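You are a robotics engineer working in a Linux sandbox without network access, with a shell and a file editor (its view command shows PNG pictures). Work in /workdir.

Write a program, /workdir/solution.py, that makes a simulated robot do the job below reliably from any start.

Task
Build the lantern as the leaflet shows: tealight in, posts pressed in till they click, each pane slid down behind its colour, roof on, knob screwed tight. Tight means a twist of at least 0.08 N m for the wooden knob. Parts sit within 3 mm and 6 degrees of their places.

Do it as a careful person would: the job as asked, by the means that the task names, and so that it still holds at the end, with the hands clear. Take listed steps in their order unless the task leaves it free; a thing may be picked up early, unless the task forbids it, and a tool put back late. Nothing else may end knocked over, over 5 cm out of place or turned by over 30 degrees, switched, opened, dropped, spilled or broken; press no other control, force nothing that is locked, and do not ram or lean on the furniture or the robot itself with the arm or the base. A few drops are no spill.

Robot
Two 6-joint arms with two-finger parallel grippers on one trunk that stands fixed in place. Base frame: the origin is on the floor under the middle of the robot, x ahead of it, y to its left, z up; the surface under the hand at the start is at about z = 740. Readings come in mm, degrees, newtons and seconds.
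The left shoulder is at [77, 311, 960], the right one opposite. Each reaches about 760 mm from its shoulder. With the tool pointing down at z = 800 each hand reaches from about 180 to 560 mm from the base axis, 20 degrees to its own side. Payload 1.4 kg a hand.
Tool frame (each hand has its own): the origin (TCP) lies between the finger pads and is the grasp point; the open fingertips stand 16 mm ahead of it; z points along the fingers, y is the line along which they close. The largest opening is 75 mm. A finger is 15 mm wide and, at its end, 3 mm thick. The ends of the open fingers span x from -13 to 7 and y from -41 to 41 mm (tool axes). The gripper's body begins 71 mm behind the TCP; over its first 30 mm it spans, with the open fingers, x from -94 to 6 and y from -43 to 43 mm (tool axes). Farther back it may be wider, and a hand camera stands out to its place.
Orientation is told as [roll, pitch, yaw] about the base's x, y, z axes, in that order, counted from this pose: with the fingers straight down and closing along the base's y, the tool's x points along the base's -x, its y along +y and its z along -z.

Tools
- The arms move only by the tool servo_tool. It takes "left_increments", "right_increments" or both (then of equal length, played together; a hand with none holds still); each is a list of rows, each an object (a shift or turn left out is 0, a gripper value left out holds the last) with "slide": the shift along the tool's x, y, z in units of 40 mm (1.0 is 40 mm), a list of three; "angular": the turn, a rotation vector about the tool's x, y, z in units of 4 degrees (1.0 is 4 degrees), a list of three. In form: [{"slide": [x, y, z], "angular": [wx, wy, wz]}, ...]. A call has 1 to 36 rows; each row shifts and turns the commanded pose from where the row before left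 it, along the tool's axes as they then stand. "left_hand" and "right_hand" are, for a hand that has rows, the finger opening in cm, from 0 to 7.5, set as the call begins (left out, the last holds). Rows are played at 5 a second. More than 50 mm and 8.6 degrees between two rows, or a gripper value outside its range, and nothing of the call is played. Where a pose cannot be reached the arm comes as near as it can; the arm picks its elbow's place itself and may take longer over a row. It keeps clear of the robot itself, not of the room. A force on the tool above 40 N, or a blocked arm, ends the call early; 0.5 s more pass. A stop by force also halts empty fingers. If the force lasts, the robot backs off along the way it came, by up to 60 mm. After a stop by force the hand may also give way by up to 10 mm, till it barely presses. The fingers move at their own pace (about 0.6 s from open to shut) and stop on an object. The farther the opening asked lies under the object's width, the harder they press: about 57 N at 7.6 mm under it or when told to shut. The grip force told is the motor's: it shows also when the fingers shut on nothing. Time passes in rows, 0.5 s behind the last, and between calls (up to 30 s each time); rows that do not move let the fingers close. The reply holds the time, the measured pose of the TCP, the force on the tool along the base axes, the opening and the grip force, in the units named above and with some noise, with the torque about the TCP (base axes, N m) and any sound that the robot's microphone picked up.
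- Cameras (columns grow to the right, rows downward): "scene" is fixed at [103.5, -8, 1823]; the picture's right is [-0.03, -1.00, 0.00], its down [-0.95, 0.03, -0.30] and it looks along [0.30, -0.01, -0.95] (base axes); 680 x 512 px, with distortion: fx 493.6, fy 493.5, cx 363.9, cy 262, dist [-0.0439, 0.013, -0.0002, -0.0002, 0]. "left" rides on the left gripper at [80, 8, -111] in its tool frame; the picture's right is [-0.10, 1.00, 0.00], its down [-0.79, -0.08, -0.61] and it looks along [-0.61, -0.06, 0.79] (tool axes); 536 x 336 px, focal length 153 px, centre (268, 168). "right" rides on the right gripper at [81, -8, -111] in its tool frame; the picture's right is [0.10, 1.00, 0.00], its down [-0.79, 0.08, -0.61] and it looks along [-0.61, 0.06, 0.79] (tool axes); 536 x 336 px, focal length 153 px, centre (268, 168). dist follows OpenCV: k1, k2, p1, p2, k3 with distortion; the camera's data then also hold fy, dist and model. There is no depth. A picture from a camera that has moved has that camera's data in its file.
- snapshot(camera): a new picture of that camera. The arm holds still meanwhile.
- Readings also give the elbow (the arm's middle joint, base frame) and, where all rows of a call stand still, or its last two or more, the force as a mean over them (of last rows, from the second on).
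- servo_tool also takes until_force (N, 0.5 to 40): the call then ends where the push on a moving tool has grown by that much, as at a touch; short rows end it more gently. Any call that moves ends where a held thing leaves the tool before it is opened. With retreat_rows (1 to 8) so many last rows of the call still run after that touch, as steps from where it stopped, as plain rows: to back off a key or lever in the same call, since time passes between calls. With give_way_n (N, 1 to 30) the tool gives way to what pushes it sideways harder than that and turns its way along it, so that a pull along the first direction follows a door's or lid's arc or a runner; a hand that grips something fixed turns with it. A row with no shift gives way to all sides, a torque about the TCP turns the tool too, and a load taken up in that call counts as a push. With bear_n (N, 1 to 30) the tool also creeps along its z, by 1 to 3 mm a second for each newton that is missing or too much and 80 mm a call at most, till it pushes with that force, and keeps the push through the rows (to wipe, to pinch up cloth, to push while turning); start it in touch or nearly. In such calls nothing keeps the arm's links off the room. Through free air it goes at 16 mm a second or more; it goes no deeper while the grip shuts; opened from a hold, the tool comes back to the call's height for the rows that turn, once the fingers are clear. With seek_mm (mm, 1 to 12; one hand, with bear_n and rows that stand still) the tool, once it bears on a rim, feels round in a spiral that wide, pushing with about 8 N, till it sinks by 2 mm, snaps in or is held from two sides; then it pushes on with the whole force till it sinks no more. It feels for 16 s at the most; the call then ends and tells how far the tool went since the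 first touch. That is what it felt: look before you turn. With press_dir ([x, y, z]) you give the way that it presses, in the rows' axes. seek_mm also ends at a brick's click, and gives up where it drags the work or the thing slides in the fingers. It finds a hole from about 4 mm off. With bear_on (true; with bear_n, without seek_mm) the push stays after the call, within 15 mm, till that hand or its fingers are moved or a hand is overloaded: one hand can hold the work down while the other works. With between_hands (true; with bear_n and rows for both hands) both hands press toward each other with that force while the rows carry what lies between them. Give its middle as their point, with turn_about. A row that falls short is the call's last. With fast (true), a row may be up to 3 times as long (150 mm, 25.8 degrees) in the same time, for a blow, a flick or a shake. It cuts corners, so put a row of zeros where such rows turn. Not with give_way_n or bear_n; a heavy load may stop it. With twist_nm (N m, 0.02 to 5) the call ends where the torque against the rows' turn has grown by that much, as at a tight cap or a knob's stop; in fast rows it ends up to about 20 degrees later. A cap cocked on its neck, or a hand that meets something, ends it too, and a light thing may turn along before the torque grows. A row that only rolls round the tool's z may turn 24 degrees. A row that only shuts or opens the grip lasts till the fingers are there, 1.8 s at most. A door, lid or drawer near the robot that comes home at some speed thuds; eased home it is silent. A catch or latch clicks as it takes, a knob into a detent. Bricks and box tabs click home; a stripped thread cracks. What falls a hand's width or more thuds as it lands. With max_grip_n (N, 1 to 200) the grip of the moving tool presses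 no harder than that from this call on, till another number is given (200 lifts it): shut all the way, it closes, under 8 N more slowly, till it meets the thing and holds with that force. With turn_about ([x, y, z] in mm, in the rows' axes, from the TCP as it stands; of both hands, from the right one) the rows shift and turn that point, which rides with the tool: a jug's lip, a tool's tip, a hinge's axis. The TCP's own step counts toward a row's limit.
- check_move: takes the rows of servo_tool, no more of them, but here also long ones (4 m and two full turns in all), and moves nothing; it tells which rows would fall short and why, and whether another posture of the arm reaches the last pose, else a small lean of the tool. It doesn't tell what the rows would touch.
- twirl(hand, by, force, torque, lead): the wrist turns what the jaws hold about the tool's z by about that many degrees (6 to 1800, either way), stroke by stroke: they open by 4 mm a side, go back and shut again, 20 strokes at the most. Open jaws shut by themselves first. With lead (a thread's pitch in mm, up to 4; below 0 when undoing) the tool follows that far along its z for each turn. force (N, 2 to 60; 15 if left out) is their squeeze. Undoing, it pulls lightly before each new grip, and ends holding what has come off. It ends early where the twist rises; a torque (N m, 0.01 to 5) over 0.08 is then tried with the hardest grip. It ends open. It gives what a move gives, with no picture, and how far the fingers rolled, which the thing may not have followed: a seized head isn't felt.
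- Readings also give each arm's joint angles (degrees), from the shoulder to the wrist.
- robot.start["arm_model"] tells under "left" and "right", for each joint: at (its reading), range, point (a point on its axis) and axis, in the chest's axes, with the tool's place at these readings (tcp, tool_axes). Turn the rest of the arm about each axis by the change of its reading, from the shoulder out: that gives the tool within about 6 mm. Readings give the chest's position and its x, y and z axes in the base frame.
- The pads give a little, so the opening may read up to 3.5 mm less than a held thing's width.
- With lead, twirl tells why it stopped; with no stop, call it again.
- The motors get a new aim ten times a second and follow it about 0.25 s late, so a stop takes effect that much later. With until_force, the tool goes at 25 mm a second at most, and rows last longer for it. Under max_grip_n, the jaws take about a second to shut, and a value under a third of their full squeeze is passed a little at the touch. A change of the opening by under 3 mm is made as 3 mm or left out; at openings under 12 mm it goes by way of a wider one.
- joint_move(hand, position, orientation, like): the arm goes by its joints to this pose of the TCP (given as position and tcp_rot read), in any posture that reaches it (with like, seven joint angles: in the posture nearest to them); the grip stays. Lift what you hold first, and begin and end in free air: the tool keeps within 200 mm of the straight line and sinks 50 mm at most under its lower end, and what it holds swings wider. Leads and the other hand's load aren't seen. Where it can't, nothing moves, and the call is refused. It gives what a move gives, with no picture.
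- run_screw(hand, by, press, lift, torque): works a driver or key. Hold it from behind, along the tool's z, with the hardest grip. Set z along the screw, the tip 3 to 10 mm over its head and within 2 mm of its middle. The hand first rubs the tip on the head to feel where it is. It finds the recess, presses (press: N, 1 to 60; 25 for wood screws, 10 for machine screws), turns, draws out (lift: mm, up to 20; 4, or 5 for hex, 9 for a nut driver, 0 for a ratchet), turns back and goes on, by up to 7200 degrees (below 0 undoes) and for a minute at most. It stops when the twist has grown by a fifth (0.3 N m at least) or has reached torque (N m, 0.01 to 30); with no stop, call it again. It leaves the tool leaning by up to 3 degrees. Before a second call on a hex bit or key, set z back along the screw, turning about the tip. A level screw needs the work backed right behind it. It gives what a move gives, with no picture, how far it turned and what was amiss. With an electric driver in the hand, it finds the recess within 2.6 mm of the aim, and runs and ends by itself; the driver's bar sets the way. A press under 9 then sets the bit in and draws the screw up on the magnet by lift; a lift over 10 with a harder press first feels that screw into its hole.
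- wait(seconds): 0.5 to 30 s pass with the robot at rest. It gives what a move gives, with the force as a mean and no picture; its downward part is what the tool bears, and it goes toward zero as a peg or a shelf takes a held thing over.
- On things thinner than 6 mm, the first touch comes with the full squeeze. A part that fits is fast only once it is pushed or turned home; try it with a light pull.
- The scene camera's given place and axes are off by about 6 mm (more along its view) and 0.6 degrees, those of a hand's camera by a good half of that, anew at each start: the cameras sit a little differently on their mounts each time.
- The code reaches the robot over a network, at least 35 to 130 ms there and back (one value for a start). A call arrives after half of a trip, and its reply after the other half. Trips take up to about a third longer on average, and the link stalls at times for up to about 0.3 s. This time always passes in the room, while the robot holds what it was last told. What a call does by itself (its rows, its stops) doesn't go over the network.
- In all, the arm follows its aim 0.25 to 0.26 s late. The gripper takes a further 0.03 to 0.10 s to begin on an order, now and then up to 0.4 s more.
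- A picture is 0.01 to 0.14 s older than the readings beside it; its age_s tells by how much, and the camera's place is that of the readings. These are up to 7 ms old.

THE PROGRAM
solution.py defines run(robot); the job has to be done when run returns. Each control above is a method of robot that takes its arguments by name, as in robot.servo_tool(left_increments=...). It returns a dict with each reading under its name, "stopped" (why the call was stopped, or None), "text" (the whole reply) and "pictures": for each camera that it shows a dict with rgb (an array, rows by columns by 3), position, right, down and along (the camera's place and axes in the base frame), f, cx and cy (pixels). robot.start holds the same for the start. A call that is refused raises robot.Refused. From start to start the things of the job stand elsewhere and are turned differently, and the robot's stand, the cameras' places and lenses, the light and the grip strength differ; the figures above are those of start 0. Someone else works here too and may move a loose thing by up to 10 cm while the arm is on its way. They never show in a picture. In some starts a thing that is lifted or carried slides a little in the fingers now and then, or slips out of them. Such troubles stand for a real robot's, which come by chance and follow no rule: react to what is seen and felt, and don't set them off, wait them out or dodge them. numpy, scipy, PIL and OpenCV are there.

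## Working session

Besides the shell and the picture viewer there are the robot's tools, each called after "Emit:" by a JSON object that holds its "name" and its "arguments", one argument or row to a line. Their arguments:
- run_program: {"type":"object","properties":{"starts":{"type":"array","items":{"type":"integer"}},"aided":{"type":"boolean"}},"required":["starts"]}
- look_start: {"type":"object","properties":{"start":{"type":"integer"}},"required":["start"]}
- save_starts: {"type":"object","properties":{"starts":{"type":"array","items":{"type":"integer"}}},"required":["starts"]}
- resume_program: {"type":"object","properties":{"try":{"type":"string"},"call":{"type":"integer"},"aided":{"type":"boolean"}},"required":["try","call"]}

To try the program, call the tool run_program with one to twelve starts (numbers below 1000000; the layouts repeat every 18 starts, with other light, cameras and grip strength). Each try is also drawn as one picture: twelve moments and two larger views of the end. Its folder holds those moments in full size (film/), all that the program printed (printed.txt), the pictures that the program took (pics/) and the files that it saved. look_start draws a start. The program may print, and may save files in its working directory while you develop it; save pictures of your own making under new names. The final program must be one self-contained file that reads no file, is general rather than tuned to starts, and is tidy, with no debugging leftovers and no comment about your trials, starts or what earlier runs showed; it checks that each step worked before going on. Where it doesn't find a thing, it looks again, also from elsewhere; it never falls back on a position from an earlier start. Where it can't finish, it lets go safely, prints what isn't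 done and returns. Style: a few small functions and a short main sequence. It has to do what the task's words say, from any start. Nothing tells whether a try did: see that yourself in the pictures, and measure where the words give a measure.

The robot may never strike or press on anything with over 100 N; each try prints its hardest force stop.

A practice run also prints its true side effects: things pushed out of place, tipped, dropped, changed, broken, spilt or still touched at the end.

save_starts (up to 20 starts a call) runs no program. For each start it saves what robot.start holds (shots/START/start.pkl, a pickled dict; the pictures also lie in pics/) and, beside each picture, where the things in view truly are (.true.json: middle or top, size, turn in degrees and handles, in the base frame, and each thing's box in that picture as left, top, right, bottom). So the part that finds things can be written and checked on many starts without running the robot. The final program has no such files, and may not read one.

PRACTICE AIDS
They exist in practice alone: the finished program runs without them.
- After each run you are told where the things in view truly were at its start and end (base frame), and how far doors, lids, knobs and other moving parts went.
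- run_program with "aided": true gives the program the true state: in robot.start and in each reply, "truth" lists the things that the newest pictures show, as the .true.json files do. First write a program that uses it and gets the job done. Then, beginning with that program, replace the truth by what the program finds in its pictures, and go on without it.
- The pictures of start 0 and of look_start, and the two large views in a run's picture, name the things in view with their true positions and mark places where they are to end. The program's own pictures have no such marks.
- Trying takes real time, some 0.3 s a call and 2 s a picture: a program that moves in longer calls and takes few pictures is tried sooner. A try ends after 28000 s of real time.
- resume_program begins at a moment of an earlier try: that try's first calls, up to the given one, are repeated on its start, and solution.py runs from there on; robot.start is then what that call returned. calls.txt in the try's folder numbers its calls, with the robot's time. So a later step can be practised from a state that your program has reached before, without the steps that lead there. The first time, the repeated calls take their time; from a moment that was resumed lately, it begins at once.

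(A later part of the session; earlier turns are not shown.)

View /workdir/tmp/a.png

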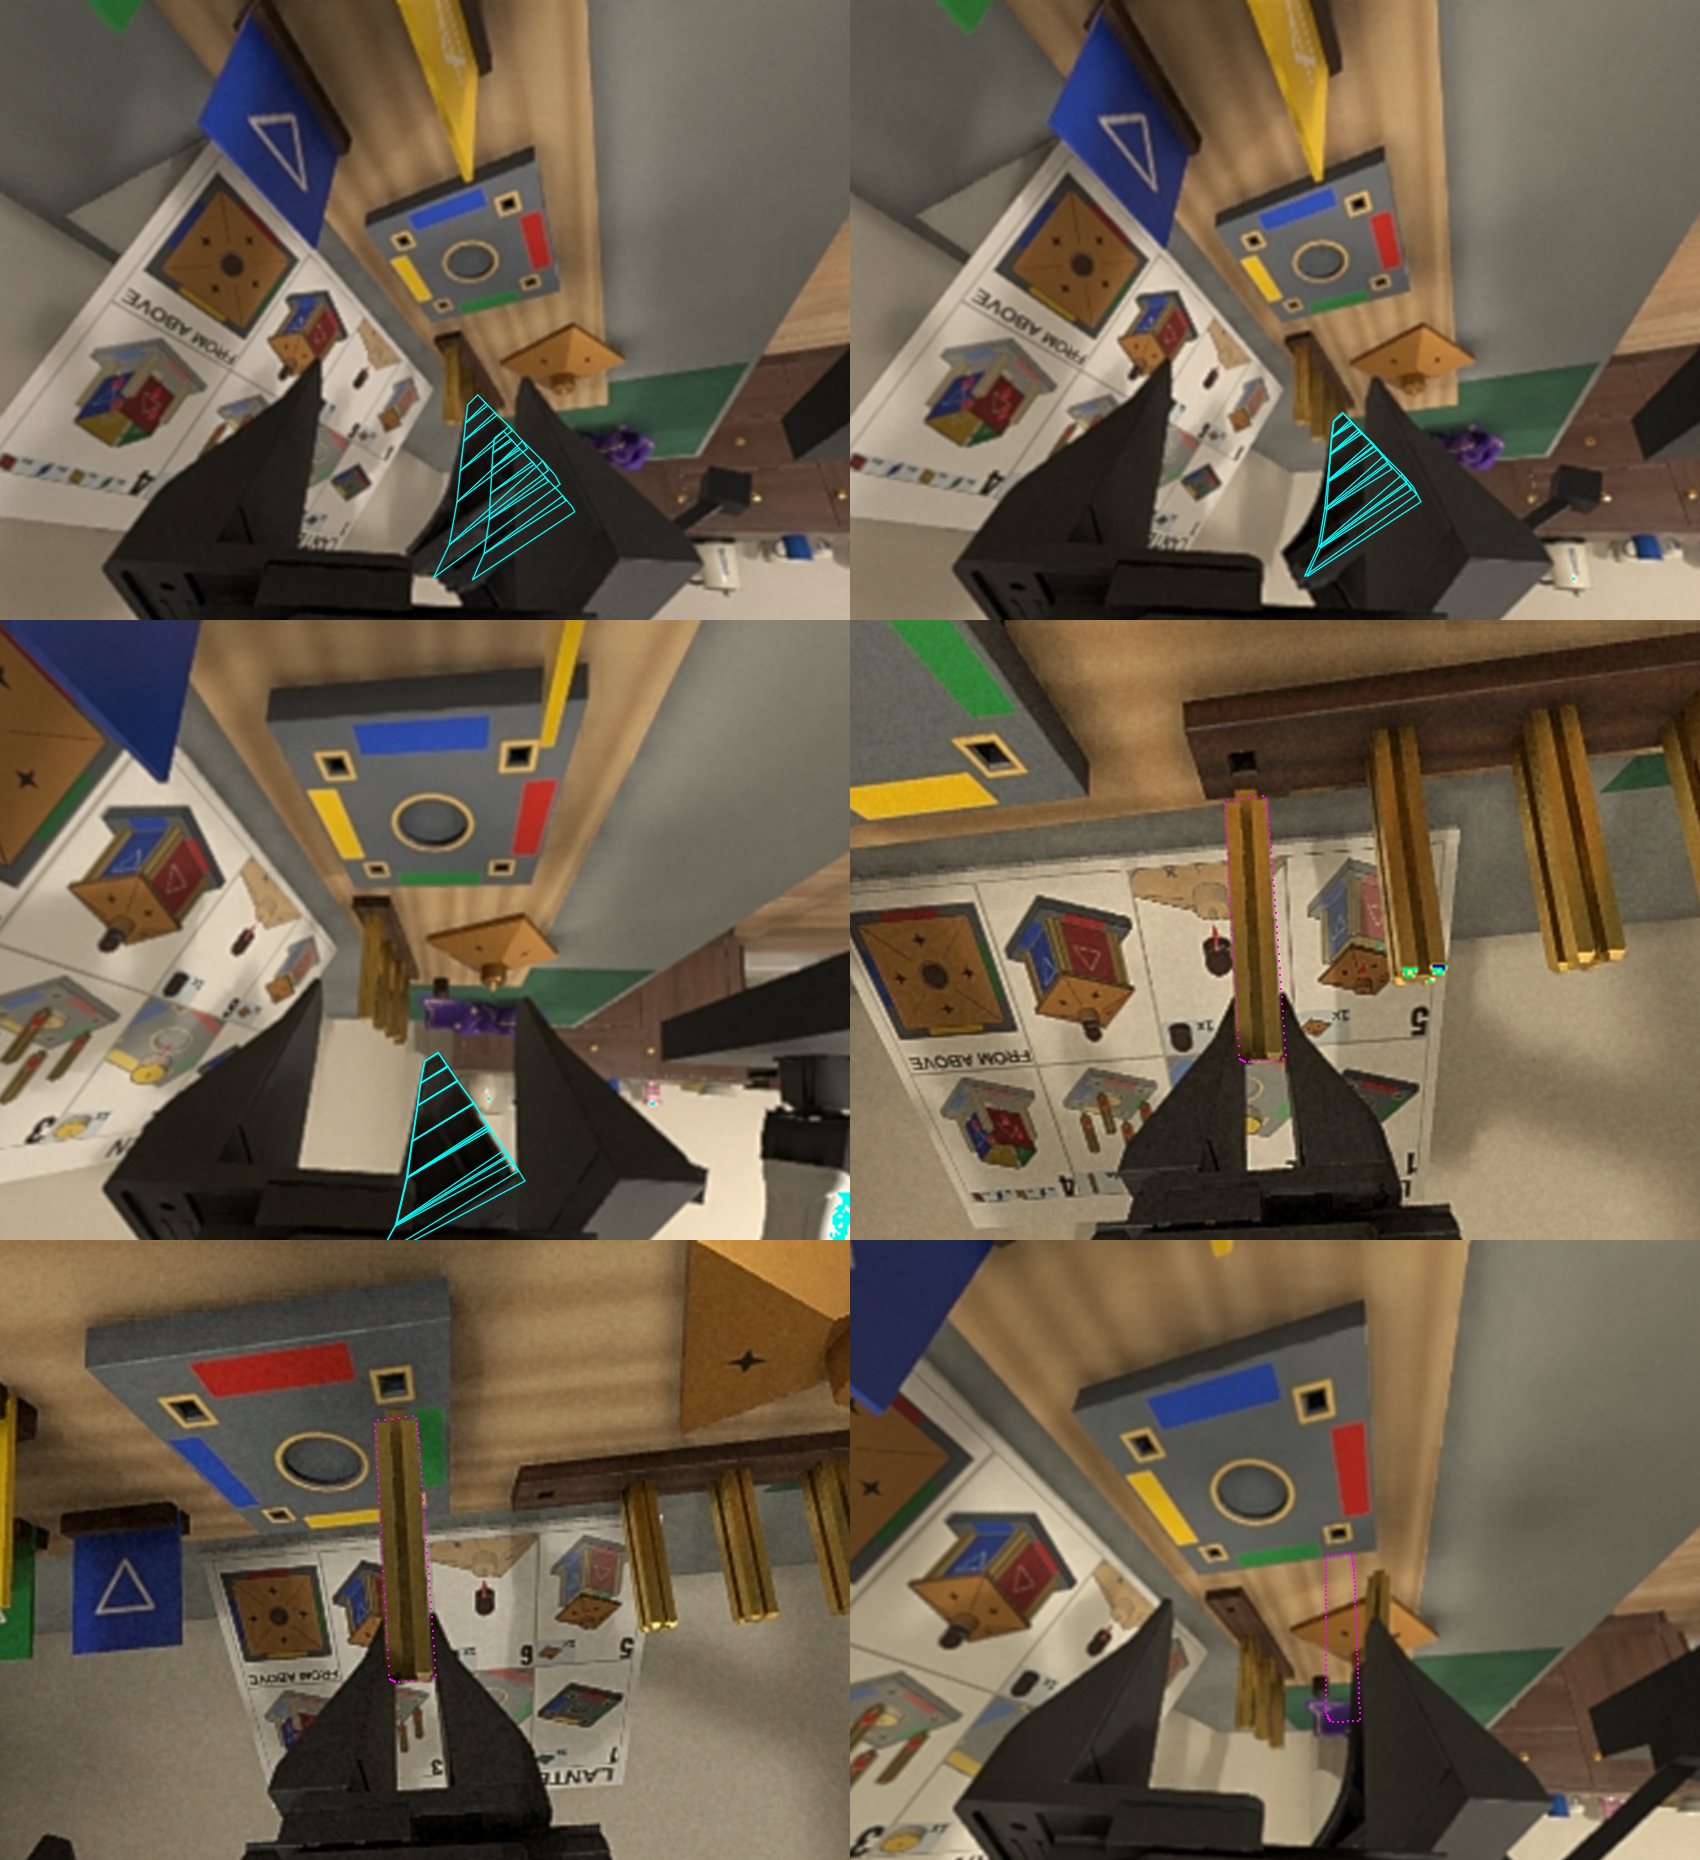

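```bash
cd /workdir/dev; wc -l *.py; cat geo.py vis.py models.py
```

```text
  264 arm.py
   20 dbg.py
   12 dev.py
   27 e1.py
   33 e2.py
   54 e3.py
   32 exp_common.py
   72 geo.py
   77 kin.py
   11 ld.py
   29 m1.py
   24 m2.py
   29 m3.py
   12 m4.py
   56 m5.py
   40 m6.py
   11 m7.py
   70 m8.py
   47 m9.py
   48 models.py
   19 reach.py
   14 t1.py
    8 t2.py
  175 vis.py
  124 vis0.py
   64 vis1.py
 1372 total
import cv2
import numpy as np
from scipy.spatial import ConvexHull
from scipy.spatial.transform import Rotation

# ------------------------------------------------------------------ geometry (mm, degrees)

DOWN = np.diag([-1.0, 1.0, -1.0])


def rot(vector):
    return Rotation.from_rotvec(vector, degrees=True).as_matrix()


def rotvec(R):
    return Rotation.from_matrix(R[..., :3, :3]).as_rotvec(degrees=True)


def pose(R=np.eye(3), p=(0, 0, 0)):
    T = np.eye(4)
    T[:3, :3], T[:3, 3] = R, p
    return T


def shift(x=0, y=0, z=0):
    return pose(p=(x, y, z))


def spin(degrees):
    return pose(rot([0, 0, degrees]))


def nudge(x):
    return pose(rot(x[3:6]), x[:3])


def inv(T):
    return pose(T[:3, :3].T, -T[:3, :3].T @ T[:3, 3])


def gap(A, B):
    """Shift and turn from pose A to pose B, along A's axes."""
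    D = inv(A) @ B
    return np.r_[D[:3, 3], rotvec(D)]


def apply(T, points):
    return np.asarray(points, float) @ T[:3, :3].T + T[:3, 3]


def norm(v):
    return np.linalg.norm(v, axis=-1)


def unit(v):
    return v / (norm(v)[..., None] + 1e-9)


def tool(yaw, lean, p=(0, 0, 0)):
    """Fingers down, leaned forward about the closing line, then turned about the vertical."""
    return pose(rot([0, 0, yaw]) @ rot([0, -lean, 0]) @ DOWN, p)


def box(centre, size):
    return np.array([[x, y, z] for x in (-.5, .5) for y in (-.5, .5) for z in (-.5, .5)]) * size + centre


def lathe(*rings, n=24):
    """Points of a round body, given as (radius, height) pairs."""
    a = np.arange(n) * 2 * np.pi / n
    return np.vstack([np.c_[r * np.cos(a), r * np.sin(a), np.full(n, z)] for r, z in rings])


# ------------------------------------------------------------------ shapes and pictures

# Each material's red, green and blue, and how far its hue and its brightness may stray.
COLOURS = {name: np.array(values) for name, values in dict(
    red=(145, 35, 27, .15, .8), green=(43, 105, 52, .10, .8), blue=(38, 58, 125, .12, .8), yellow=(175, 137, 20, .09, .7),
    slate=(92, 92, 90, .05, .7), inlay=(205, 165, 100, .05, .5), wood=(150, 116, 75, .05, .6), walnut=(54, 39, 29, .08, .65),
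    brass=(120, 85, 26, .075, .9), copper=(140, 90, 33, .065, .8), wax=(192, 159, 66, .05, .4),
    finger=(38, 36, 33, .07, .75)).items()}


class Shape:
    """Convex pieces (points, colour, kind) with samples along their edges.

    A "body" shows its outline and hides what is behind it; a "patch" is flat paint,
    a "line" a thin painted line, and a "block" only hides.
    """

    def __init__(self, *pieces, step=3.0):
        self.solids, self.pieces, rows = [], pieces, []
        for index, (points, colour, kind) in enumerate(pieces):
            if kind in ("patch", "line"):
                flat = np.linalg.svd(points - points.mean(0))[2][2] * 0.005
                points = np.vstack([points + flat, points - flat])
            hull = ConvexHull(points)
            if kind in ("body", "block"):
                self.solids.append(np.unique(hull.equations.round(4), axis=0))
            for face, others in enumerate(hull.neighbors if kind != "block" else []):
                for corner, other in enumerate(others):
                    n1, n2 = hull.equations[[face, other], :3]
                    a, b = points[np.delete(hull.simplices[face], corner)]
                    length = norm(b - a)
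                    if face < other and n1 @ n2 < 0.9999 and length > 0.2:
                        n = int(np.ceil(length / min(step * max(1, length / 150), length)))
                        rows += [np.r_[a + (b - a) * (k + .5) / n, (b - a) / n, n1, n2, points.mean(0),
                                       COLOURS[colour], kind == "line", index] for k in range(n)]
        rows = np.array(rows).reshape(-1, 22)
        self.point, self.along, self.n1, self.n2, self.middle = np.split(rows[:, :15], 5, axis=1)
        self.colour, self.line, self.piece = rows[:, 15:20], rows[:, 20] > 0, rows[:, 21].astype(int)

    def hides(self, eye, points, slack=3.0):
        """Which points lie behind this shape, seen from the eye (all in the shape's frame)."""
        hidden = np.zeros(len(points), bool)
        end = 1 - slack / norm(points - eye)
        for planes in self.solids:
            height = planes[:, :3] @ eye + planes[:, 3] + 0.05
            rate = (points - eye) @ planes[:, :3].T + 1e-9
            t = -height / rate
            hidden |= np.where(rate < 0, t, 0).max(1).clip(0) < np.minimum(np.where(rate > 0, t, 1).min(1), end)
        return hidden


def likeness(rgb, colour):
    """1 where a pixel has this material's hue, in light or shade; towards 0 elsewhere."""
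    total, wanted = rgb.sum(-1) + 15, colour[..., :3].sum(-1) + 15
    hue = norm((rgb + 5) / total[..., None] - (colour[..., :3] + 5) / wanted[..., None])
    return 1 / (1 + (hue / colour[..., 3]) ** 4 + (np.log(total / wanted) / colour[..., 4]) ** 4)


class View:
    """One picture of a hand's camera; T is the camera's pose in the kit's frame."""

    def __init__(self, picture):
        self.rgb = picture["rgb"].astype(np.float32)
        self.light = ((self.rgb / 255 + 0.055) / 1.055) ** 2.4
        self.f, self.centre = picture["f"], np.array([picture["cx"], picture["cy"]]) - 0.5
        axes = np.array([picture["right"], picture["down"], picture["along"]]).T
        self.read = pose(Rotation.from_matrix(axes).as_matrix(), picture["position"])
        self.T, self.blockers = np.eye(4), []

    def pixels(self, points):
        return points[..., :2] / np.maximum(points[..., 2:], 1.0) * self.f + self.centre

    def sample(self, image, uv):
        flat = uv.reshape(-1, uv.shape[-2], 2).astype(np.float32)
        out = cv2.remap(image, flat[..., 0], flat[..., 1], cv2.INTER_LINEAR, borderMode=cv2.BORDER_REPLICATE)
        return out.reshape(uv.shape[:-1] + image.shape[2:])

    def shows(self, points, but=None):
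        """Which points (camera frame) are in the picture and not behind a known thing."""
        uv = self.pixels(points)
        seen = (points[:, 2] > 20) & (uv > 3).all(1) & (uv < np.array(self.rgb.shape[1::-1]) - 4).all(1)
        for owner, shape, T in self.blockers:
            if owner is not but and seen.any():
                back = inv(T)
                seen[seen] = ~shape.hides(back[:3, 3], apply(back, points[seen]))
        return seen

    def outline(self, shape, T, owner=None):
        """The shape's visible outline samples at pose T (camera frame): index, inward normal, weight."""
        eye = inv(T)[:3, 3]
        ray = shape.point - eye
        index = np.flatnonzero((ray * shape.n1).sum(1) * (ray * shape.n2).sum(1) < 0)
        index = index[self.shows(apply(T, shape.point[index]), owner) & ~shape.hides(eye, shape.point[index])]
        point, along = apply(T, shape.point[index]), shape.along[index] @ T[:3, :3].T
        step = self.pixels(point + along / 2) - self.pixels(point - along / 2)
        normal = unit(step[:, ::-1] * [1, -1])
        inward = self.pixels(point + unit(apply(T, shape.middle[index]) - point)) - self.pixels(point)
        return index, normal * np.sign((normal * inward).sum(1))[:, None], np.minimum(norm(step) / 3, 1)

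    def edges(self, uv, normal, colour, line, reach):
        """How far along each normal the piece's edge lies, and how clearly it shows (0 to 1)."""
        s = np.arange(-reach - 2.5, reach + 2.51, 0.5)
        at = uv[:, None] + s[:, None] * normal[:, None]
        light, like = self.sample(self.light, at), likeness(self.sample(self.rgb, at), colour[:, None])
        level = light[:, 4:-4]
        step = norm(light[:, 6:-2] - light[:, 2:-6])
        ridge = (level - (light[:, 7:-1] + light[:, 1:-7]) / 2).sum(2)
        size = np.where(line[:, None], ridge, step)
        fits = np.where(line[:, None], 1, like[:, 8:] * (1 - 0.8 * like[:, :-8]))
        score = (fits * np.clip(size / (norm(level) + 0.01), 0, 0.5) * np.exp(-.5 * (s[4:-4] / reach) ** 2))[:, 1:-1]
        score *= (size[:, 1:-1] >= size[:, :-2]) & (size[:, 1:-1] >= size[:, 2:])
        k, i = score.argmax(1) + 1, np.arange(len(uv))
        a, b, c = size[i, k - 1], size[i, k], size[i, k + 1]
        offset = s[k + 4] + 0.25 * np.clip((a - c) / np.minimum(a - 2 * b + c, -1e-9), -1, 1)
        return offset, np.clip((score.max(1) - 0.03) / 0.15, 0, 1)


def fit(terms, prior, reaches=(4, 3, 2, 1.5, 1.5), x=None):
    """Move parameters x until the outlines lie on the pictures' edges.

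    terms(x) lists (view, shape, pose in the camera, owner); prior is the covariance of x.
    Returns x, its covariance and the share of the outline that was found.
    """
    known = np.linalg.inv(prior)
    x = np.zeros(len(prior)) if x is None else x
    for reach in reaches:
        moved = [terms(x + 0.01 * e) for e in np.eye(len(x))]
        rows = [np.zeros((0, len(x) + 3))]
        for n, (view, shape, T, owner) in enumerate(terms(x)):
            index, normal, weight = view.outline(shape, T, owner)
            if len(index):
                point = shape.point[index]
                uv = view.pixels(apply(T, point))
                offset, clear = view.edges(uv, normal, shape.colour[index], shape.line[index], reach)
                slope = [((view.pixels(apply(m[n][2], point)) - uv) * normal).sum(1) / 0.01 for m in moved]
                rows.append(np.c_[offset, clear, weight, np.array(slope).T])
        rows = np.vstack(rows)
        (offset, clear, weight), J, dx = rows[:, :3].T, rows[:, 3:], np.zeros(len(x))
        for scale in (2, 1.5, 1, 1, 1, 1):
            w = clear * weight / (1 + ((offset - J @ dx) / (scale * reach / 4.5)) ** 2) / 0.5 ** 2
            information = J.T @ (J * w[:, None]) + known
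            dx = np.linalg.solve(information, J.T @ (w * offset) - known @ x)
        x = x + dx
    found = weight * (clear > 0.25) * (np.abs(offset - J @ dx) < 0.8)
    return x, np.linalg.inv(information), found.sum() / (weight.sum() + 3)


def search(view, shape, T, candidates, owner=None, width=2.0):
    """How well each candidate pose (camera frame, turned much like T) has the shape's colours inside its outline."""
    index, normal, weight = view.outline(shape, T, owner)
    keep = np.flatnonzero(~shape.line[index])
    keep = keep[::1 + len(keep) // 150]
    if not len(keep):
        return np.zeros(len(candidates))
    index, normal, weight = index[keep], normal[keep], weight[keep]
    uv = view.pixels(shape.point[index] @ candidates[:, :3, :3].transpose(0, 2, 1) + candidates[:, None, :3, 3])
    score = np.zeros(len(candidates))
    for colour in np.unique(shape.colour[index], axis=0):
        own = (shape.colour[index] == colour).all(1)
        like = cv2.GaussianBlur(likeness(view.rgb, colour).astype(np.float32), (0, 0), width / 2)
        inside, outside = (view.sample(like, uv[:, own] + side * width * normal[own]) for side in (1, -1))
        score += (inside - outside).clip(0) @ weight[own]
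    return score / (weight.sum() + 3)


def grid(*axes):
    return np.stack(np.meshgrid(*axes, indexing="ij"), -1).reshape(-1, len(axes))


def poses(turns, shifts):
    T = np.tile(np.eye(4), (len(turns), 1, 1))
    T[:, :3, :3], T[:, :3, 3] = rot(turns), shifts
    return T


# ------------------------------------------------------------------ the kit and the hand
# The kit's frame has its origin in the middle of the lantern base's top; z is up, x away from the robot.

BOARD_TOP, TABLE_TOP = -20.0, -29.0
SOCKET = 44.15                      # the posts stand at +-SOCKET in x and y
BAR = 57.3                          # the middle of a colour bar
POST_RACK = [(68.0, 135.0 + 60 * k) for k in range(4)]
PANE_RACK = [(55.2, -160.0), (55.2, -270.0), (-45.0, -165.0), (-45.0, -275.0)]
PANE_COLOURS = ("red", "green", "blue", "yellow")


def kit_shape(sides):
    """Base, board and racks; sides names the colour bars counter-clockwise from +x."""
    pieces = [(box([0, 0, -10], [136, 136, 20]), "slate", "body"),
              (lathe((22.8, 0.2), n=48), "inlay", "line"),
              (box([0, 0.5, -24.5], [209.7, 800, 9]), "wood", "body"),
              (box([68.2, 226, -13.9], [35.7, 221, 12.2]), "walnut", "body")]
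    pieces += [(box([x, y, -12.2], [19.6, 79.5, 15.6]), "walnut", "body") for x, y in PANE_RACK]
    for k, colour in enumerate(sides):
        pieces += [(apply(spin(90 * k), box([BAR, 0, 0.2], [16, 60, 0])), colour, "patch"),
                   (apply(spin(90 * k), box([SOCKET, SOCKET, 0.2], [14, 14, 0])), "inlay", "line")]
    return Shape(*pieces)


POST = Shape((box([0, 0, 50], [16, 16, 100]), "brass", "body"))
PANES = {colour: Shape((box([0, 0, 49], [3, 78, 98]), colour, "body")) for colour in PANE_COLOURS}
LEAFLET = Shape((np.array([[x, y, z] for y in (-170, 250) for x, z in ((130, -29), (330, -29), (330, 240))]), "wood", "block"))

# A finger's cross-sections: z, front x, back x, inner y and outer y (beyond half the opening).
FINGER = np.array([[15.5, 5.1, -5.3, 0.1, 3.1], [5, 5.5, -14.8, 0.1, 4.4], [-6, 5.9, -23.7, 0.3, 5.7],
                   [-23, 7.1, -38.1, 1.2, 10.2], [-40, 7, -52.1, 2, 17.9], [-60, 8, -72, 2.5, 24.5], [-71, 8, -92, 2.5, 25]])


def finger_pieces(opening, kind, grow=0.0, sections=FINGER):
    pieces = []
    for side in (1, -1):
        cuts = [[[x, side * (opening / 2 + y), z] for x, y in ((front + grow, inner - grow), (front + grow, outer + grow),
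                                                             (back - grow, inner - grow), (back - grow, inner + 0.5 + grow))]
                for z, front, back, inner, outer in sections + [grow, 0, 0, 0, 0]]
        pieces += [(np.array(a + b), "finger", kind) for a, b in zip(cuts, cuts[1:])]
    return pieces


def hand_shape(opening, grow=1.5):
    body = [box([-44, 0, -86], [104, 100, 42]), box([-45, 0, -180], [76, 76, 160])]
    return Shape(*finger_pieces(opening, "block", grow), *[(b, "finger", "block") for b in body])
```

```bash
cd /workdir/dev; cat arm.py dbg.py dev.py ld.py e3.py
```

```text
# ------------------------------------------------------------------ the arms


class Trouble(Exception):
    """A step did not work out."""


class Kinematics:
    JOINTS = [0, 1, 3, 4, 5, 6]

    def __init__(self, start, side):
        model, chest = start["arm_model"][side], np.array(start["chest position"])
        self.at, self.range, self.point, self.axis = (np.array(model[k], float)[self.JOINTS]
                                                      for k in ("at", "range", "point", "axis"))
        self.point, self.axis = self.point + chest, unit(self.axis)
        self.range[2, 0] += 14      # keep the elbow bent
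        self.home = pose(Rotation.from_matrix(np.array(model["tool_axes"]).T).as_matrix(), chest + model["tcp"])

    def forward(self, q):
        """The tool's pose, and how it shifts and turns along its own axes for a degree of each joint."""
        T, points, axes = np.eye(4), [], []
        for point, axis, R in zip(self.point, self.axis, rot(self.axis * (q - self.at)[:, None])):
            points.append(apply(T, point))
            axes.append(T[:3, :3] @ axis)
            T = T @ pose(R, point - R @ point)
        T = T @ self.home
        shifts = np.radians(np.cross(axes, T[:3, 3] - np.array(points)))
        return T, np.hstack([shifts @ T[:3, :3], np.array(axes) @ T[:3, :3]]).T

    def solve(self, goal, q):
        """Joint angles for a pose and the degrees left to the nearest limit (below 0: out of reach)."""
        scale = np.array([1, 1, 1, 4, 4, 4.0])
        for _ in range(25):
            T, J = self.forward(q)
            error, J = gap(T, goal) * scale, J * scale[:, None]
            if norm(error) < 0.1:
                return q, min((q - self.range[:, 0]).min(), (self.range[:, 1] - q).min())
            step = np.linalg.solve(J.T @ J + 0.05 * np.eye(6), J.T @ error)
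            q = np.clip(q + step * min(1, 30 / np.abs(step).max()), *self.range.T)
        return q, -norm(error)


class Drift:
    """Learns how the true tool pose differs from its reading: joint offsets, a misplaced kit and a smooth rest."""

    def __init__(self):
        self.seen = []

    @staticmethod
    def causes(T, J):
        R, kit = T[:3, :3], np.zeros((6, 6))
        kit[:3, :3], kit[3:, 3:] = R.T, R.T
        kit[:3, 3:] = R.T @ np.radians(np.cross(np.eye(3), T[:3, 3])).T
        return np.hstack([J * [1, 1, 1.2, 2, 2, 3], kit * [12, 12, 5, 0.3, 0.3, 3], np.diag([1.5, 1.5, 1.5, 0.5, 0.5, 0.5])])

    @staticmethod
    def covariance(q1, causes1, q2, causes2):
        near = np.exp(-.5 * (norm(q1[:, None] - q2) / 30) ** 2)
        return causes1 @ causes2.T + np.kron(near, np.diag([1, 1, 1, 0.2, 0.2, 0.2]) ** 2)

    def add(self, q, causes, error, spread):
        self.seen = self.seen[:4] + self.seen[4:][-45:] + [(q, causes, error, spread)]
        q, causes, error, spread = zip(*self.seen)
        self.q, self.all_causes = np.array(q), np.vstack(causes)
        K = self.covariance(self.q, self.all_causes, self.q, self.all_causes)
        for k, S in enumerate(spread):
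            play = 0.15 if k == len(q) - 1 else 0.4
            K[6 * k:6 * k + 6, 6 * k:6 * k + 6] += S + np.diag(play * np.array([1, 1, 1, .25, .25, .25])) ** 2
        self.inverse = np.linalg.inv(K)
        self.weights = self.inverse @ np.concatenate(error)

    def predict(self, q, causes):
        own = self.covariance(q[None], causes, q[None], causes)
        if not self.seen:
            return np.zeros(6), own
        cross = self.covariance(q[None], causes, self.q, self.all_causes)
        return cross @ self.weights, own - cross @ self.inverse @ cross.T


class Arm:
    """One arm. Poses given to it are true poses in the kit's frame."""

    def __init__(self, robot, side, bench):
        self.robot, self.side, self.bench = robot, side, bench
        self.sign = 1 if side == "left" else -1
        self.kin, self.drift = Kinematics(robot.start, side), Drift()
        self.note(robot.start)
        self.command, self.opening = self.reading, self.width
        self.given_mount = inv(self.reading) @ View(robot.start["pictures"][side]).read
        self.mount, self.held, self.grip = self.given_mount, None, None

    def note(self, reply):
        self.reply = reply
        turn = Rotation.from_euler("xyz", reply[self.side + "_tcp_rot"], degrees=True).as_matrix()
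        self.reading = pose(turn @ DOWN, reply[self.side + "_position"])
        self.q = np.array(reply[self.side + "_joint angles"])[Kinematics.JOINTS]
        self.width, self.force = reply[self.side + "_grip_width"], np.array(reply[self.side + "_wrist_force"])

    def estimate(self, reading, q):
        T = inv(self.bench.frame) @ reading
        causes = Drift.causes(T, self.kin.forward(q)[1])
        return (T, causes) + self.drift.predict(q, causes)

    @property
    def T(self):
        T, _, error, _ = self.estimate(self.reading, self.q)
        return T @ nudge(error)

    def aim(self, goal, q=None):
        """The reading at which the tool truly is at the goal, its joint angles and their margin."""
        reading, q = self.bench.frame @ goal, self.q if q is None else q
        for _ in range(3):
            q, margin = self.kin.solve(reading, q)
            reading = self.bench.frame @ goal @ inv(nudge(self.estimate(reading, q)[2]))
        return reading, q, margin

    def play(self, waypoints, step=30.0, turn=7.0, rest=0, **options):
        """Run the commanded pose through the waypoints (readings) in straight pieces."""
        path = [self.command]
        for goal in waypoints:
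            start, d = path[-1], gap(path[-1], goal)
            n = int(np.ceil(max(norm(d[:3]) / step, norm(d[3:]) / turn, 1e-3)))
            path += [start @ nudge(d * (k + 1) / n) for k in range(n)]
        path += [path[-1]] * rest
        options[self.side + "_hand"] = self.opening / 10
        for k in range(0, len(path) - 1, 36):
            part = path[k:k + 37]
            rows = [{"slide": (d[:3] / 40).tolist(), "angular": (d[3:] / 4).tolist()} for d in map(gap, part, part[1:])]
            self.note(self.robot.servo_tool(**{self.side + "_increments": rows}, **options))
            self.command = part[-1]
            if self.reply["stopped"]:
                self.command = self.reading
                return False
        return True

    def line(self, *goals, **options):
        return self.play([self.aim(goal)[0] for goal in goals], **options)

    def swing(self, goal):
        """Go by the joints, so that every pose on the way is within reach."""
        reading, q, margin = self.aim(goal)
        if margin < 0:
            raise Trouble(f"the {self.side} arm cannot reach its goal")
        steps = np.linspace(self.q, q, int(np.abs(q - self.q).max() / 6) + 2)[1:-1]
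        return self.play([self.kin.forward(s)[0] for s in steps] + [reading], step=45, turn=8.4)

    def settle(self, goal, within=0.4, tries=6):
        """Trim the command until friction no longer keeps the tool off the goal."""
        wanted = self.aim(goal)[0]
        for _ in range(tries):
            error = gap(self.reading, wanted)
            if norm(error[:3]) < within and norm(error[3:]) < within:
                break
            self.play([self.command @ nudge(0.7 * error)])

    def fingers(self, opening, **options):
        self.opening = opening
        self.play([], rest=4, **options)

    def snapshot(self):
        view = View(self.robot.snapshot(camera=self.side)["pictures"][self.side])
        self.reading = view.read @ inv(self.given_mount)
        return view

    def find_fingers(self, views):
        """The camera sits a little off its given place: measure by how much from the fingers' outline."""
        fingers = Shape(*finger_pieces(self.width, "body", sections=FINGER[:5]), step=2)
        given = inv(self.given_mount)
        offsets = grid(*[np.arange(-8, 8.1, 1.6)] * 2, np.arange(-18, 18.1, 3))
        candidates = poses(0 * offsets, offsets) @ given
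        x = offsets[sum(search(view, fingers, given, candidates) for view in views).argmax()]
        x, _, found = fit(lambda x: [(view, fingers, shift(*x) @ given, None) for view in views], np.diag([9, 9, 36.0]), x=x)
        self.mount = self.given_mount @ shift(*-x)
        return found > 0.25

    def locate(self, view):
        """Find where the camera stands from the kit's edges, and learn from it."""
        T, causes, error, spread = self.estimate(self.reading, self.q)
        kit, x = self.bench.kit, np.zeros(6)
        prior = 4 * spread + np.diag([1, 1, 1, .3, .3, .3]) ** 2

        def camera(x):
            return T @ nudge(error + x) @ self.mount

        self.bench.furnish(view, self, camera(x))
        if np.trace(spread[3:, 3:]) > 1:
            turns = grid(*[np.arange(-7, 7.1, 1)] * 2, np.arange(-6, 6.1, 2))
            candidates = poses(turns, 0) @ inv(camera(x))
            best = candidates[search(view, kit, inv(camera(x)), candidates).argmax()]
            x = gap(T, inv(best) @ inv(self.mount)) - error
            x = fit(lambda x: [(view, kit, inv(camera(x)), None)], prior, (7, 6, 5, 4), x)[0]
            self.bench.furnish(view, self, camera(x))
        x, spread, view.found = fit(lambda x: [(view, kit, inv(camera(x)), None)], prior, x=x)
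        if view.found > 0.35:
            self.drift.add(self.q, causes, error + x, spread)
        view.T = self.T @ self.mount
        self.bench.furnish(view, self, view.T)
        board = apply(inv(view.T), grid(np.arange(-90, 91, 15.0), np.arange(-390, 391, 15.0), [BOARD_TOP]))
        board = view.pixels(board[view.shows(board)])
        if len(board) > 30:     # the board's wood gives the white balance
            gain = COLOURS["wood"][:3] / np.median(view.sample(view.rgb, board), 0)
            view.rgb *= np.clip(gain / gain.mean(), 0.88, 1.12)
        return view

    def look(self):
        return self.locate(self.snapshot())


class Part:
    def __init__(self, name, shape, T):
        self.name, self.shape, self.T = name, shape, T


class Bench:
    """What is known of the kit: its frame, its parts, and the two arms."""

    def __init__(self, robot):
        self.frame, self.kit, self.parts = np.eye(4), None, []
        self.left, self.right = Arm(robot, "left", self), Arm(robot, "right", self)

    def furnish(self, view, arm, camera):
        """Tell a picture what may hide things in it."""
        back, held = inv(camera), [a.held for a in (self.left, self.right)]
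        view.blockers = [(part, part.shape, back @ part.T) for part in self.parts if part not in held]
        view.blockers.append((self, self.kit, back))
        for a in (self.left, self.right):
            hand = inv(a.mount) if a is arm else back @ a.T
            view.blockers.append((a, hand_shape(a.width), hand))
            if a.held:
                view.blockers.append((a.held, a.held.shape, hand @ a.grip))


def blobs(view, colour, least=8):
    """Middles and areas (pixels) of the picture's patches of this colour."""
    mask = likeness(cv2.GaussianBlur(view.rgb, (0, 0), 0.6), COLOURS[colour]) > 0.35
    _, _, stats, middles = cv2.connectedComponentsWithStats(mask.astype(np.uint8), connectivity=4)
    keep = stats[1:, cv2.CC_STAT_AREA] >= least
    return middles[1:][keep], stats[1:, cv2.CC_STAT_AREA][keep]


def on_plane(view, camera, uv, z):
    """Where the rays through these pixels meet the level plane at height z."""
    rays = np.c_[(uv - view.centre) / view.f, np.ones(len(uv))] @ camera[:3, :3].T
    return camera[:3, 3] + rays * ((z - camera[2, 3]) / np.minimum(rays[:, 2], -1e-3))[:, None]


def base_in(view, height):
    """The base's frame and its bar colours, from four patches that lie round a square of the right size."""
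    spots = [on_plane(view, view.read, blobs(view, colour)[0], height) for colour in PANE_COLOURS]
    if min(map(len, spots)) == 0:
        return None
    picks = grid(*[np.arange(len(s)) for s in spots])
    points = np.stack([s[picks[:, k]] for k, s in enumerate(spots)], 1)
    arms = (points - points.mean(1, keepdims=True)) @ [1, 1j, 0]
    yaw = np.angle((arms ** 4).sum(1)) / 4
    side = np.round((np.angle(arms) - yaw[:, None]) / (np.pi / 2)).astype(int) % 4
    error = np.abs(arms - BAR * np.exp(1j * (yaw[:, None] + side * np.pi / 2))).max(1)
    error[(np.sort(side) != np.arange(4)).any(1)] = np.inf
    k = error.argmin()
    if error[k] > 14:
        return None
    return shift(*points[k].mean(0)) @ spin(np.degrees(yaw[k])), [PANE_COLOURS[i] for i in np.argsort(side[k])]


def canvas(view, sc=3):
    return cv2.resize(view.rgb.clip(0, 255).astype(np.uint8), None, fx=sc, fy=sc, interpolation=cv2.INTER_CUBIC)

def draw(im, view, shape, T, owner=None, col=(255, 0, 255)):
    sc = im.shape[1] / view.rgb.shape[1]
    index, normal, weight = view.outline(shape, T, owner)
    for u in view.pixels(apply(T, shape.point[index])):
        x, y = np.round((u + .5) * sc - 1).astype(int)
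        im[max(y, 0):y + 2, max(x, 0):x + 2] = col
    return im

def wire(im, view, shape, T, col=(0, 255, 255)):
    sc = im.shape[1] / view.rgb.shape[1]
    for pts, _, _ in shape.pieces:
        C = apply(T, pts)
        if C[:, 2].min() > 5:
            h = cv2.convexHull(((view.pixels(C) + .5) * sc - .5).astype(np.float32))
            cv2.polylines(im, [np.round(h * 4).astype(np.int32)], True, col, 1, cv2.LINE_AA, 2)
    return im

import pickle, time
np.set_printoptions(precision=1, suppress=True, linewidth=200)
LOG = []
def keep(name, view, **kw):
    LOG.append(dict(name=name, rgb=view.rgb.astype(np.uint8), T=view.T, read=view.read, **kw))
def dump():
    pickle.dump(LOG, open("log.pkl", "wb"))
def show(a, tag="", goal=None):
    T = a.T
    print(tag, a.side[0], "t %.0f" % a.reply["t"], "at", T[:3, 3], "" if goal is None else "off %s %s" % (T[:3, 3] - goal[:3, 3], rotvec(T @ inv(goal))),
          "lag", a.reading[:3, 3] - a.command[:3, 3], "F", a.force, "w", a.width, a.reply["stopped"] or "", [l for l in a.reply["text"].split("\n") if "sound" in l or "hear" in l])
import pickle,sys,json,glob,os
for f in ('geo','vis','models','arm','dbg'): exec(open('/workdir/dev/'+f+'.py').read())
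np.set_printoptions(precision=1,suppress=True,linewidth=200)
def load(png):
    p=json.load(open(png[:-3]+'json')); p['rgb']=cv2.imread(png)[...,::-1]; return View(p)
def save(ims,cols=1,name='a'):
    ims=list(ims)
    while len(ims)%cols: ims.append(ims[0]*0)
    cv2.imwrite(f'/workdir/tmp/{name}.png',np.vstack([np.hstack(ims[i:i+cols]) for i in range(0,len(ims),cols)])[...,::-1])
def logged(e):
    v=View(dict(rgb=e['rgb'],f=152.6,cx=268,cy=168,right=[1,0,0],down=[0,1,0],along=[0,0,1],position=[0,0,0])); v.T=e['T']; return v

def tips(a, views):
    img = np.percentile([v.rgb for v in views], 90, axis=0)
    v = views[0]
    LOG.append(dict(name="grip", side=a.side, rgb=img.astype(np.uint8), mount=a.given_mount))

def run(robot):
    b = Bench(robot); L, R = b.left, b.right
    for a in (L, R):
        a.swing(tool(-30 * a.sign, 25, (400, 70 if a is L else -200, 950)))
    for a in (R, L):
        v = a.snapshot(); print(a.find_fingers([v, View(robot.start['pictures'][a.side])]), gap(a.given_mount, a.mount))
    b.frame, sides = base_in(v, 769)
    print(b.frame, sides)
    b.kit = kit_shape(sides)
    b.parts = [Part("post", POST, shift(x, y, -8)) for x, y in POST_RACK] + [Part("pane", PANES["red"], shift(x + 1, y, -20)) for x, y in PANE_RACK]
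    for a in (L, R):
        vs = []
        for y, l, p in ((-25, 10, (-100, 150, 220)), (-50, 35, (-40, 120, 170)), (-10, 35, (-60, 140, 170))):
            a.swing(tool(y * a.sign, l, np.multiply(p, [1, a.sign, 1])))
            v = a.look(); vs.append(v)
            print(a.side, v.found, gap(inv(b.frame) @ a.reading, a.T))
    # the right camera looks at the left fingers
    R.swing(tool(60, 30, (-30, -140, 200)))
    L.swing(tool(0, 35, (-10, 40, 150)))
    for w in (75, 0):
        L.fingers(w)
        vl = L.look(); vr = R.look()
        keep("side", vr, other=vl.T, TL=L.T, w=w, mount=L.mount); keep("own", vl)
    R.swing(tool(80, 45, (-10, -70, 130)))
    vl = L.look(); vr = R.look(); keep("side", vr, other=vl.T, TL=L.T, w=0, mount=L.mount)
    R.swing(tool(60, 30, (-30, -140, 200)))
    L.fingers(45)
    L.swing(tool(0, 45, (30, 135, 140)))
    v = L.look(); print(v.found)
    g = tool(0, 45, (68 - 25, 135, 80 + 25))
    L.line(g); L.settle(g); show(L, "pre", g)
    v = L.look(); print(v.found); show(L, "pre", g); keep("pre", v)
    g = tool(0, 45, (66, 135, 80))
    L.line(g); show(L, "at", g)
    for i in range(5):
        L.settle(g, 0.01, 1); show(L, "at", g)
    v = L.look(); print(v.found); show(L, "at", g); keep("at", v)
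    L.fingers(0); show(L, "shut", g); print(L.reply["text"])
    v = L.look(); print(v.found); show(L, "shut", g); keep("shut", v)
    L.grip = inv(L.T) @ b.parts[0].T; L.held = b.parts[0]
    L.line(shift(z=30) @ g, step=8); show(L, "up")
    v = L.look(); keep("up", v, P=L.T @ L.grip)
    g = shift(-SOCKET, SOCKET, 25) @ inv(L.grip)
    L.line(shift(z=20) @ g, g); L.settle(g); show(L, "over", g)
    v = L.look(); show(L, "over", g); keep("over", v, P=L.T @ L.grip)
    R.swing(tool(70, 30, (-30, -30, 110)))
    v = R.look(); keep("watch", v, P=L.T @ L.grip)
    dump()
```

```bash
cd /workdir; ls; ls start0/pics; ls -d */ ; ls tries 2>/dev/null; cat shots/2/pics/*scene*.true.json | head -80
```

```text
dev
pics
runs
shots
solution.py
start0
tmp
000_left.json
000_left.png
000_right.json
000_right.png
000_scene.json
000_scene.png
dev/
pics/
runs/
shots/
start0/
tmp/
{"time_s": 0.0, "things": [{"name": "beeswax tealight", "centre": [510.0, -380.0, 756.0], "size": [39.0, 39.0, 15.0], "yaw": -113.0, "tilt": 0, "foot_top_z": [749.0, 764.0], "box": [404, 149, 422, 164]}, {"name": "red glass pane", "centre": [442.0, -265.0, 798.0], "size": [78.0, 3.0, 98.0], "yaw": -90.0, "tilt": 2, "foot_top_z": [749.0, 847.0], "box": [423, 144, 437, 207]}, {"name": "blue glass pane", "centre": [542.0, -150.0, 798.0], "size": [78.0, 3.0, 98.0], "yaw": -90.0, "tilt": 2, "foot_top_z": [749.0, 847.0], "box": [352, 165, 370, 230]}, {"name": "yellow glass pane", "centre": [442.0, -155.0, 798.0], "size": [78.0, 3.0, 98.0], "yaw": -90.0, "tilt": 2, "foot_top_z": [749.0, 847.0], "box": [406, 173, 421, 225]}, {"name": "green glass pane", "centre": [542.0, -260.0, 798.0], "size": [78.0, 3.0, 98.0], "yaw": -90.0, "tilt": 2, "foot_top_z": [749.0, 847.0], "box": [373, 136, 388, 197]}, {"name": "lantern roof",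 "centre": [434.0, 234.0, 777.0], "size": [114.0, 114.0, 57.0], "yaw": -61.0, "tilt": 0, "foot_top_z": [749.0, 806.0]}, {"name": "grooved lantern post", "centre": [553.0, 325.0, 807.0], "size": [16.0, 16.0, 110.0], "yaw": -90.0, "tilt": 0, "foot_top_z": [752.0, 862.0], "box": [215, 358, 241, 414]}, {"name": "grooved lantern post", "centre": [553.0, 265.0, 807.0], "size": [16.0, 16.0, 110.0], "yaw": -90.0, "tilt": 0, "foot_top_z": [752.0, 862.0], "box": [238, 326, 256, 349]}, {"name": "grooved lantern post", "centre": [553.0, 205.0, 807.0], "size": [16.0, 16.0, 110.0], "yaw": -90.0, "tilt": 0, "foot_top_z": [752.0, 862.0], "box": [258, 296, 279, 339]}, {"name": "grooved lantern post", "centre": [553.0, 145.0, 807.0], "size": [16.0, 16.0, 110.0], "yaw": -90.0, "tilt": 0, "foot_top_z": [752.0, 862.0], "box": [277, 269, 296, 323]}, {"name": "wooden knob", "centre": [505.0, 380.0, 766.0], "size": [26.0, 26.0, 34.0], "yaw": -90.0, "tilt": 0, "foot_top_z": [749.0, 783.0], "box": [235, 438, 257, 466]}, {"name": "purple moon cloth", "centre": [418.0, 605.0, 763.0], "corners": [[526.0, 688.0, 755.0], [298.0, 630.0, 753.0], [337.0, 532.0, 741.0], [557.0, 514.0, 740.0]], "top_z": 806.0, "own_corners": [[350.0, 643.0, 740.0], [337.0, 532.0, 741.0], [557.0, 514.0, 740.0], [476.0, 714.0, 740.0]], "lies_open": 0.38}, {"name": "slate lantern base", "centre": [485.0, 10.0, 759.0], "size": [136.0, 136.0, 20.0], "yaw": -90.0, "tilt": 0, "foot_top_z": [749.0, 769.0], "box": [307, 238, 359, 302]}, {"name": "lantern board", "centre": [485.0, 10.0, 752.0], "size": [800.0, 210.0, 25.0], "yaw": -90.0, "tilt": 0, "foot_top_z": [740.0, 765.0], "box": [180, 153, 472, 498]}]}
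```

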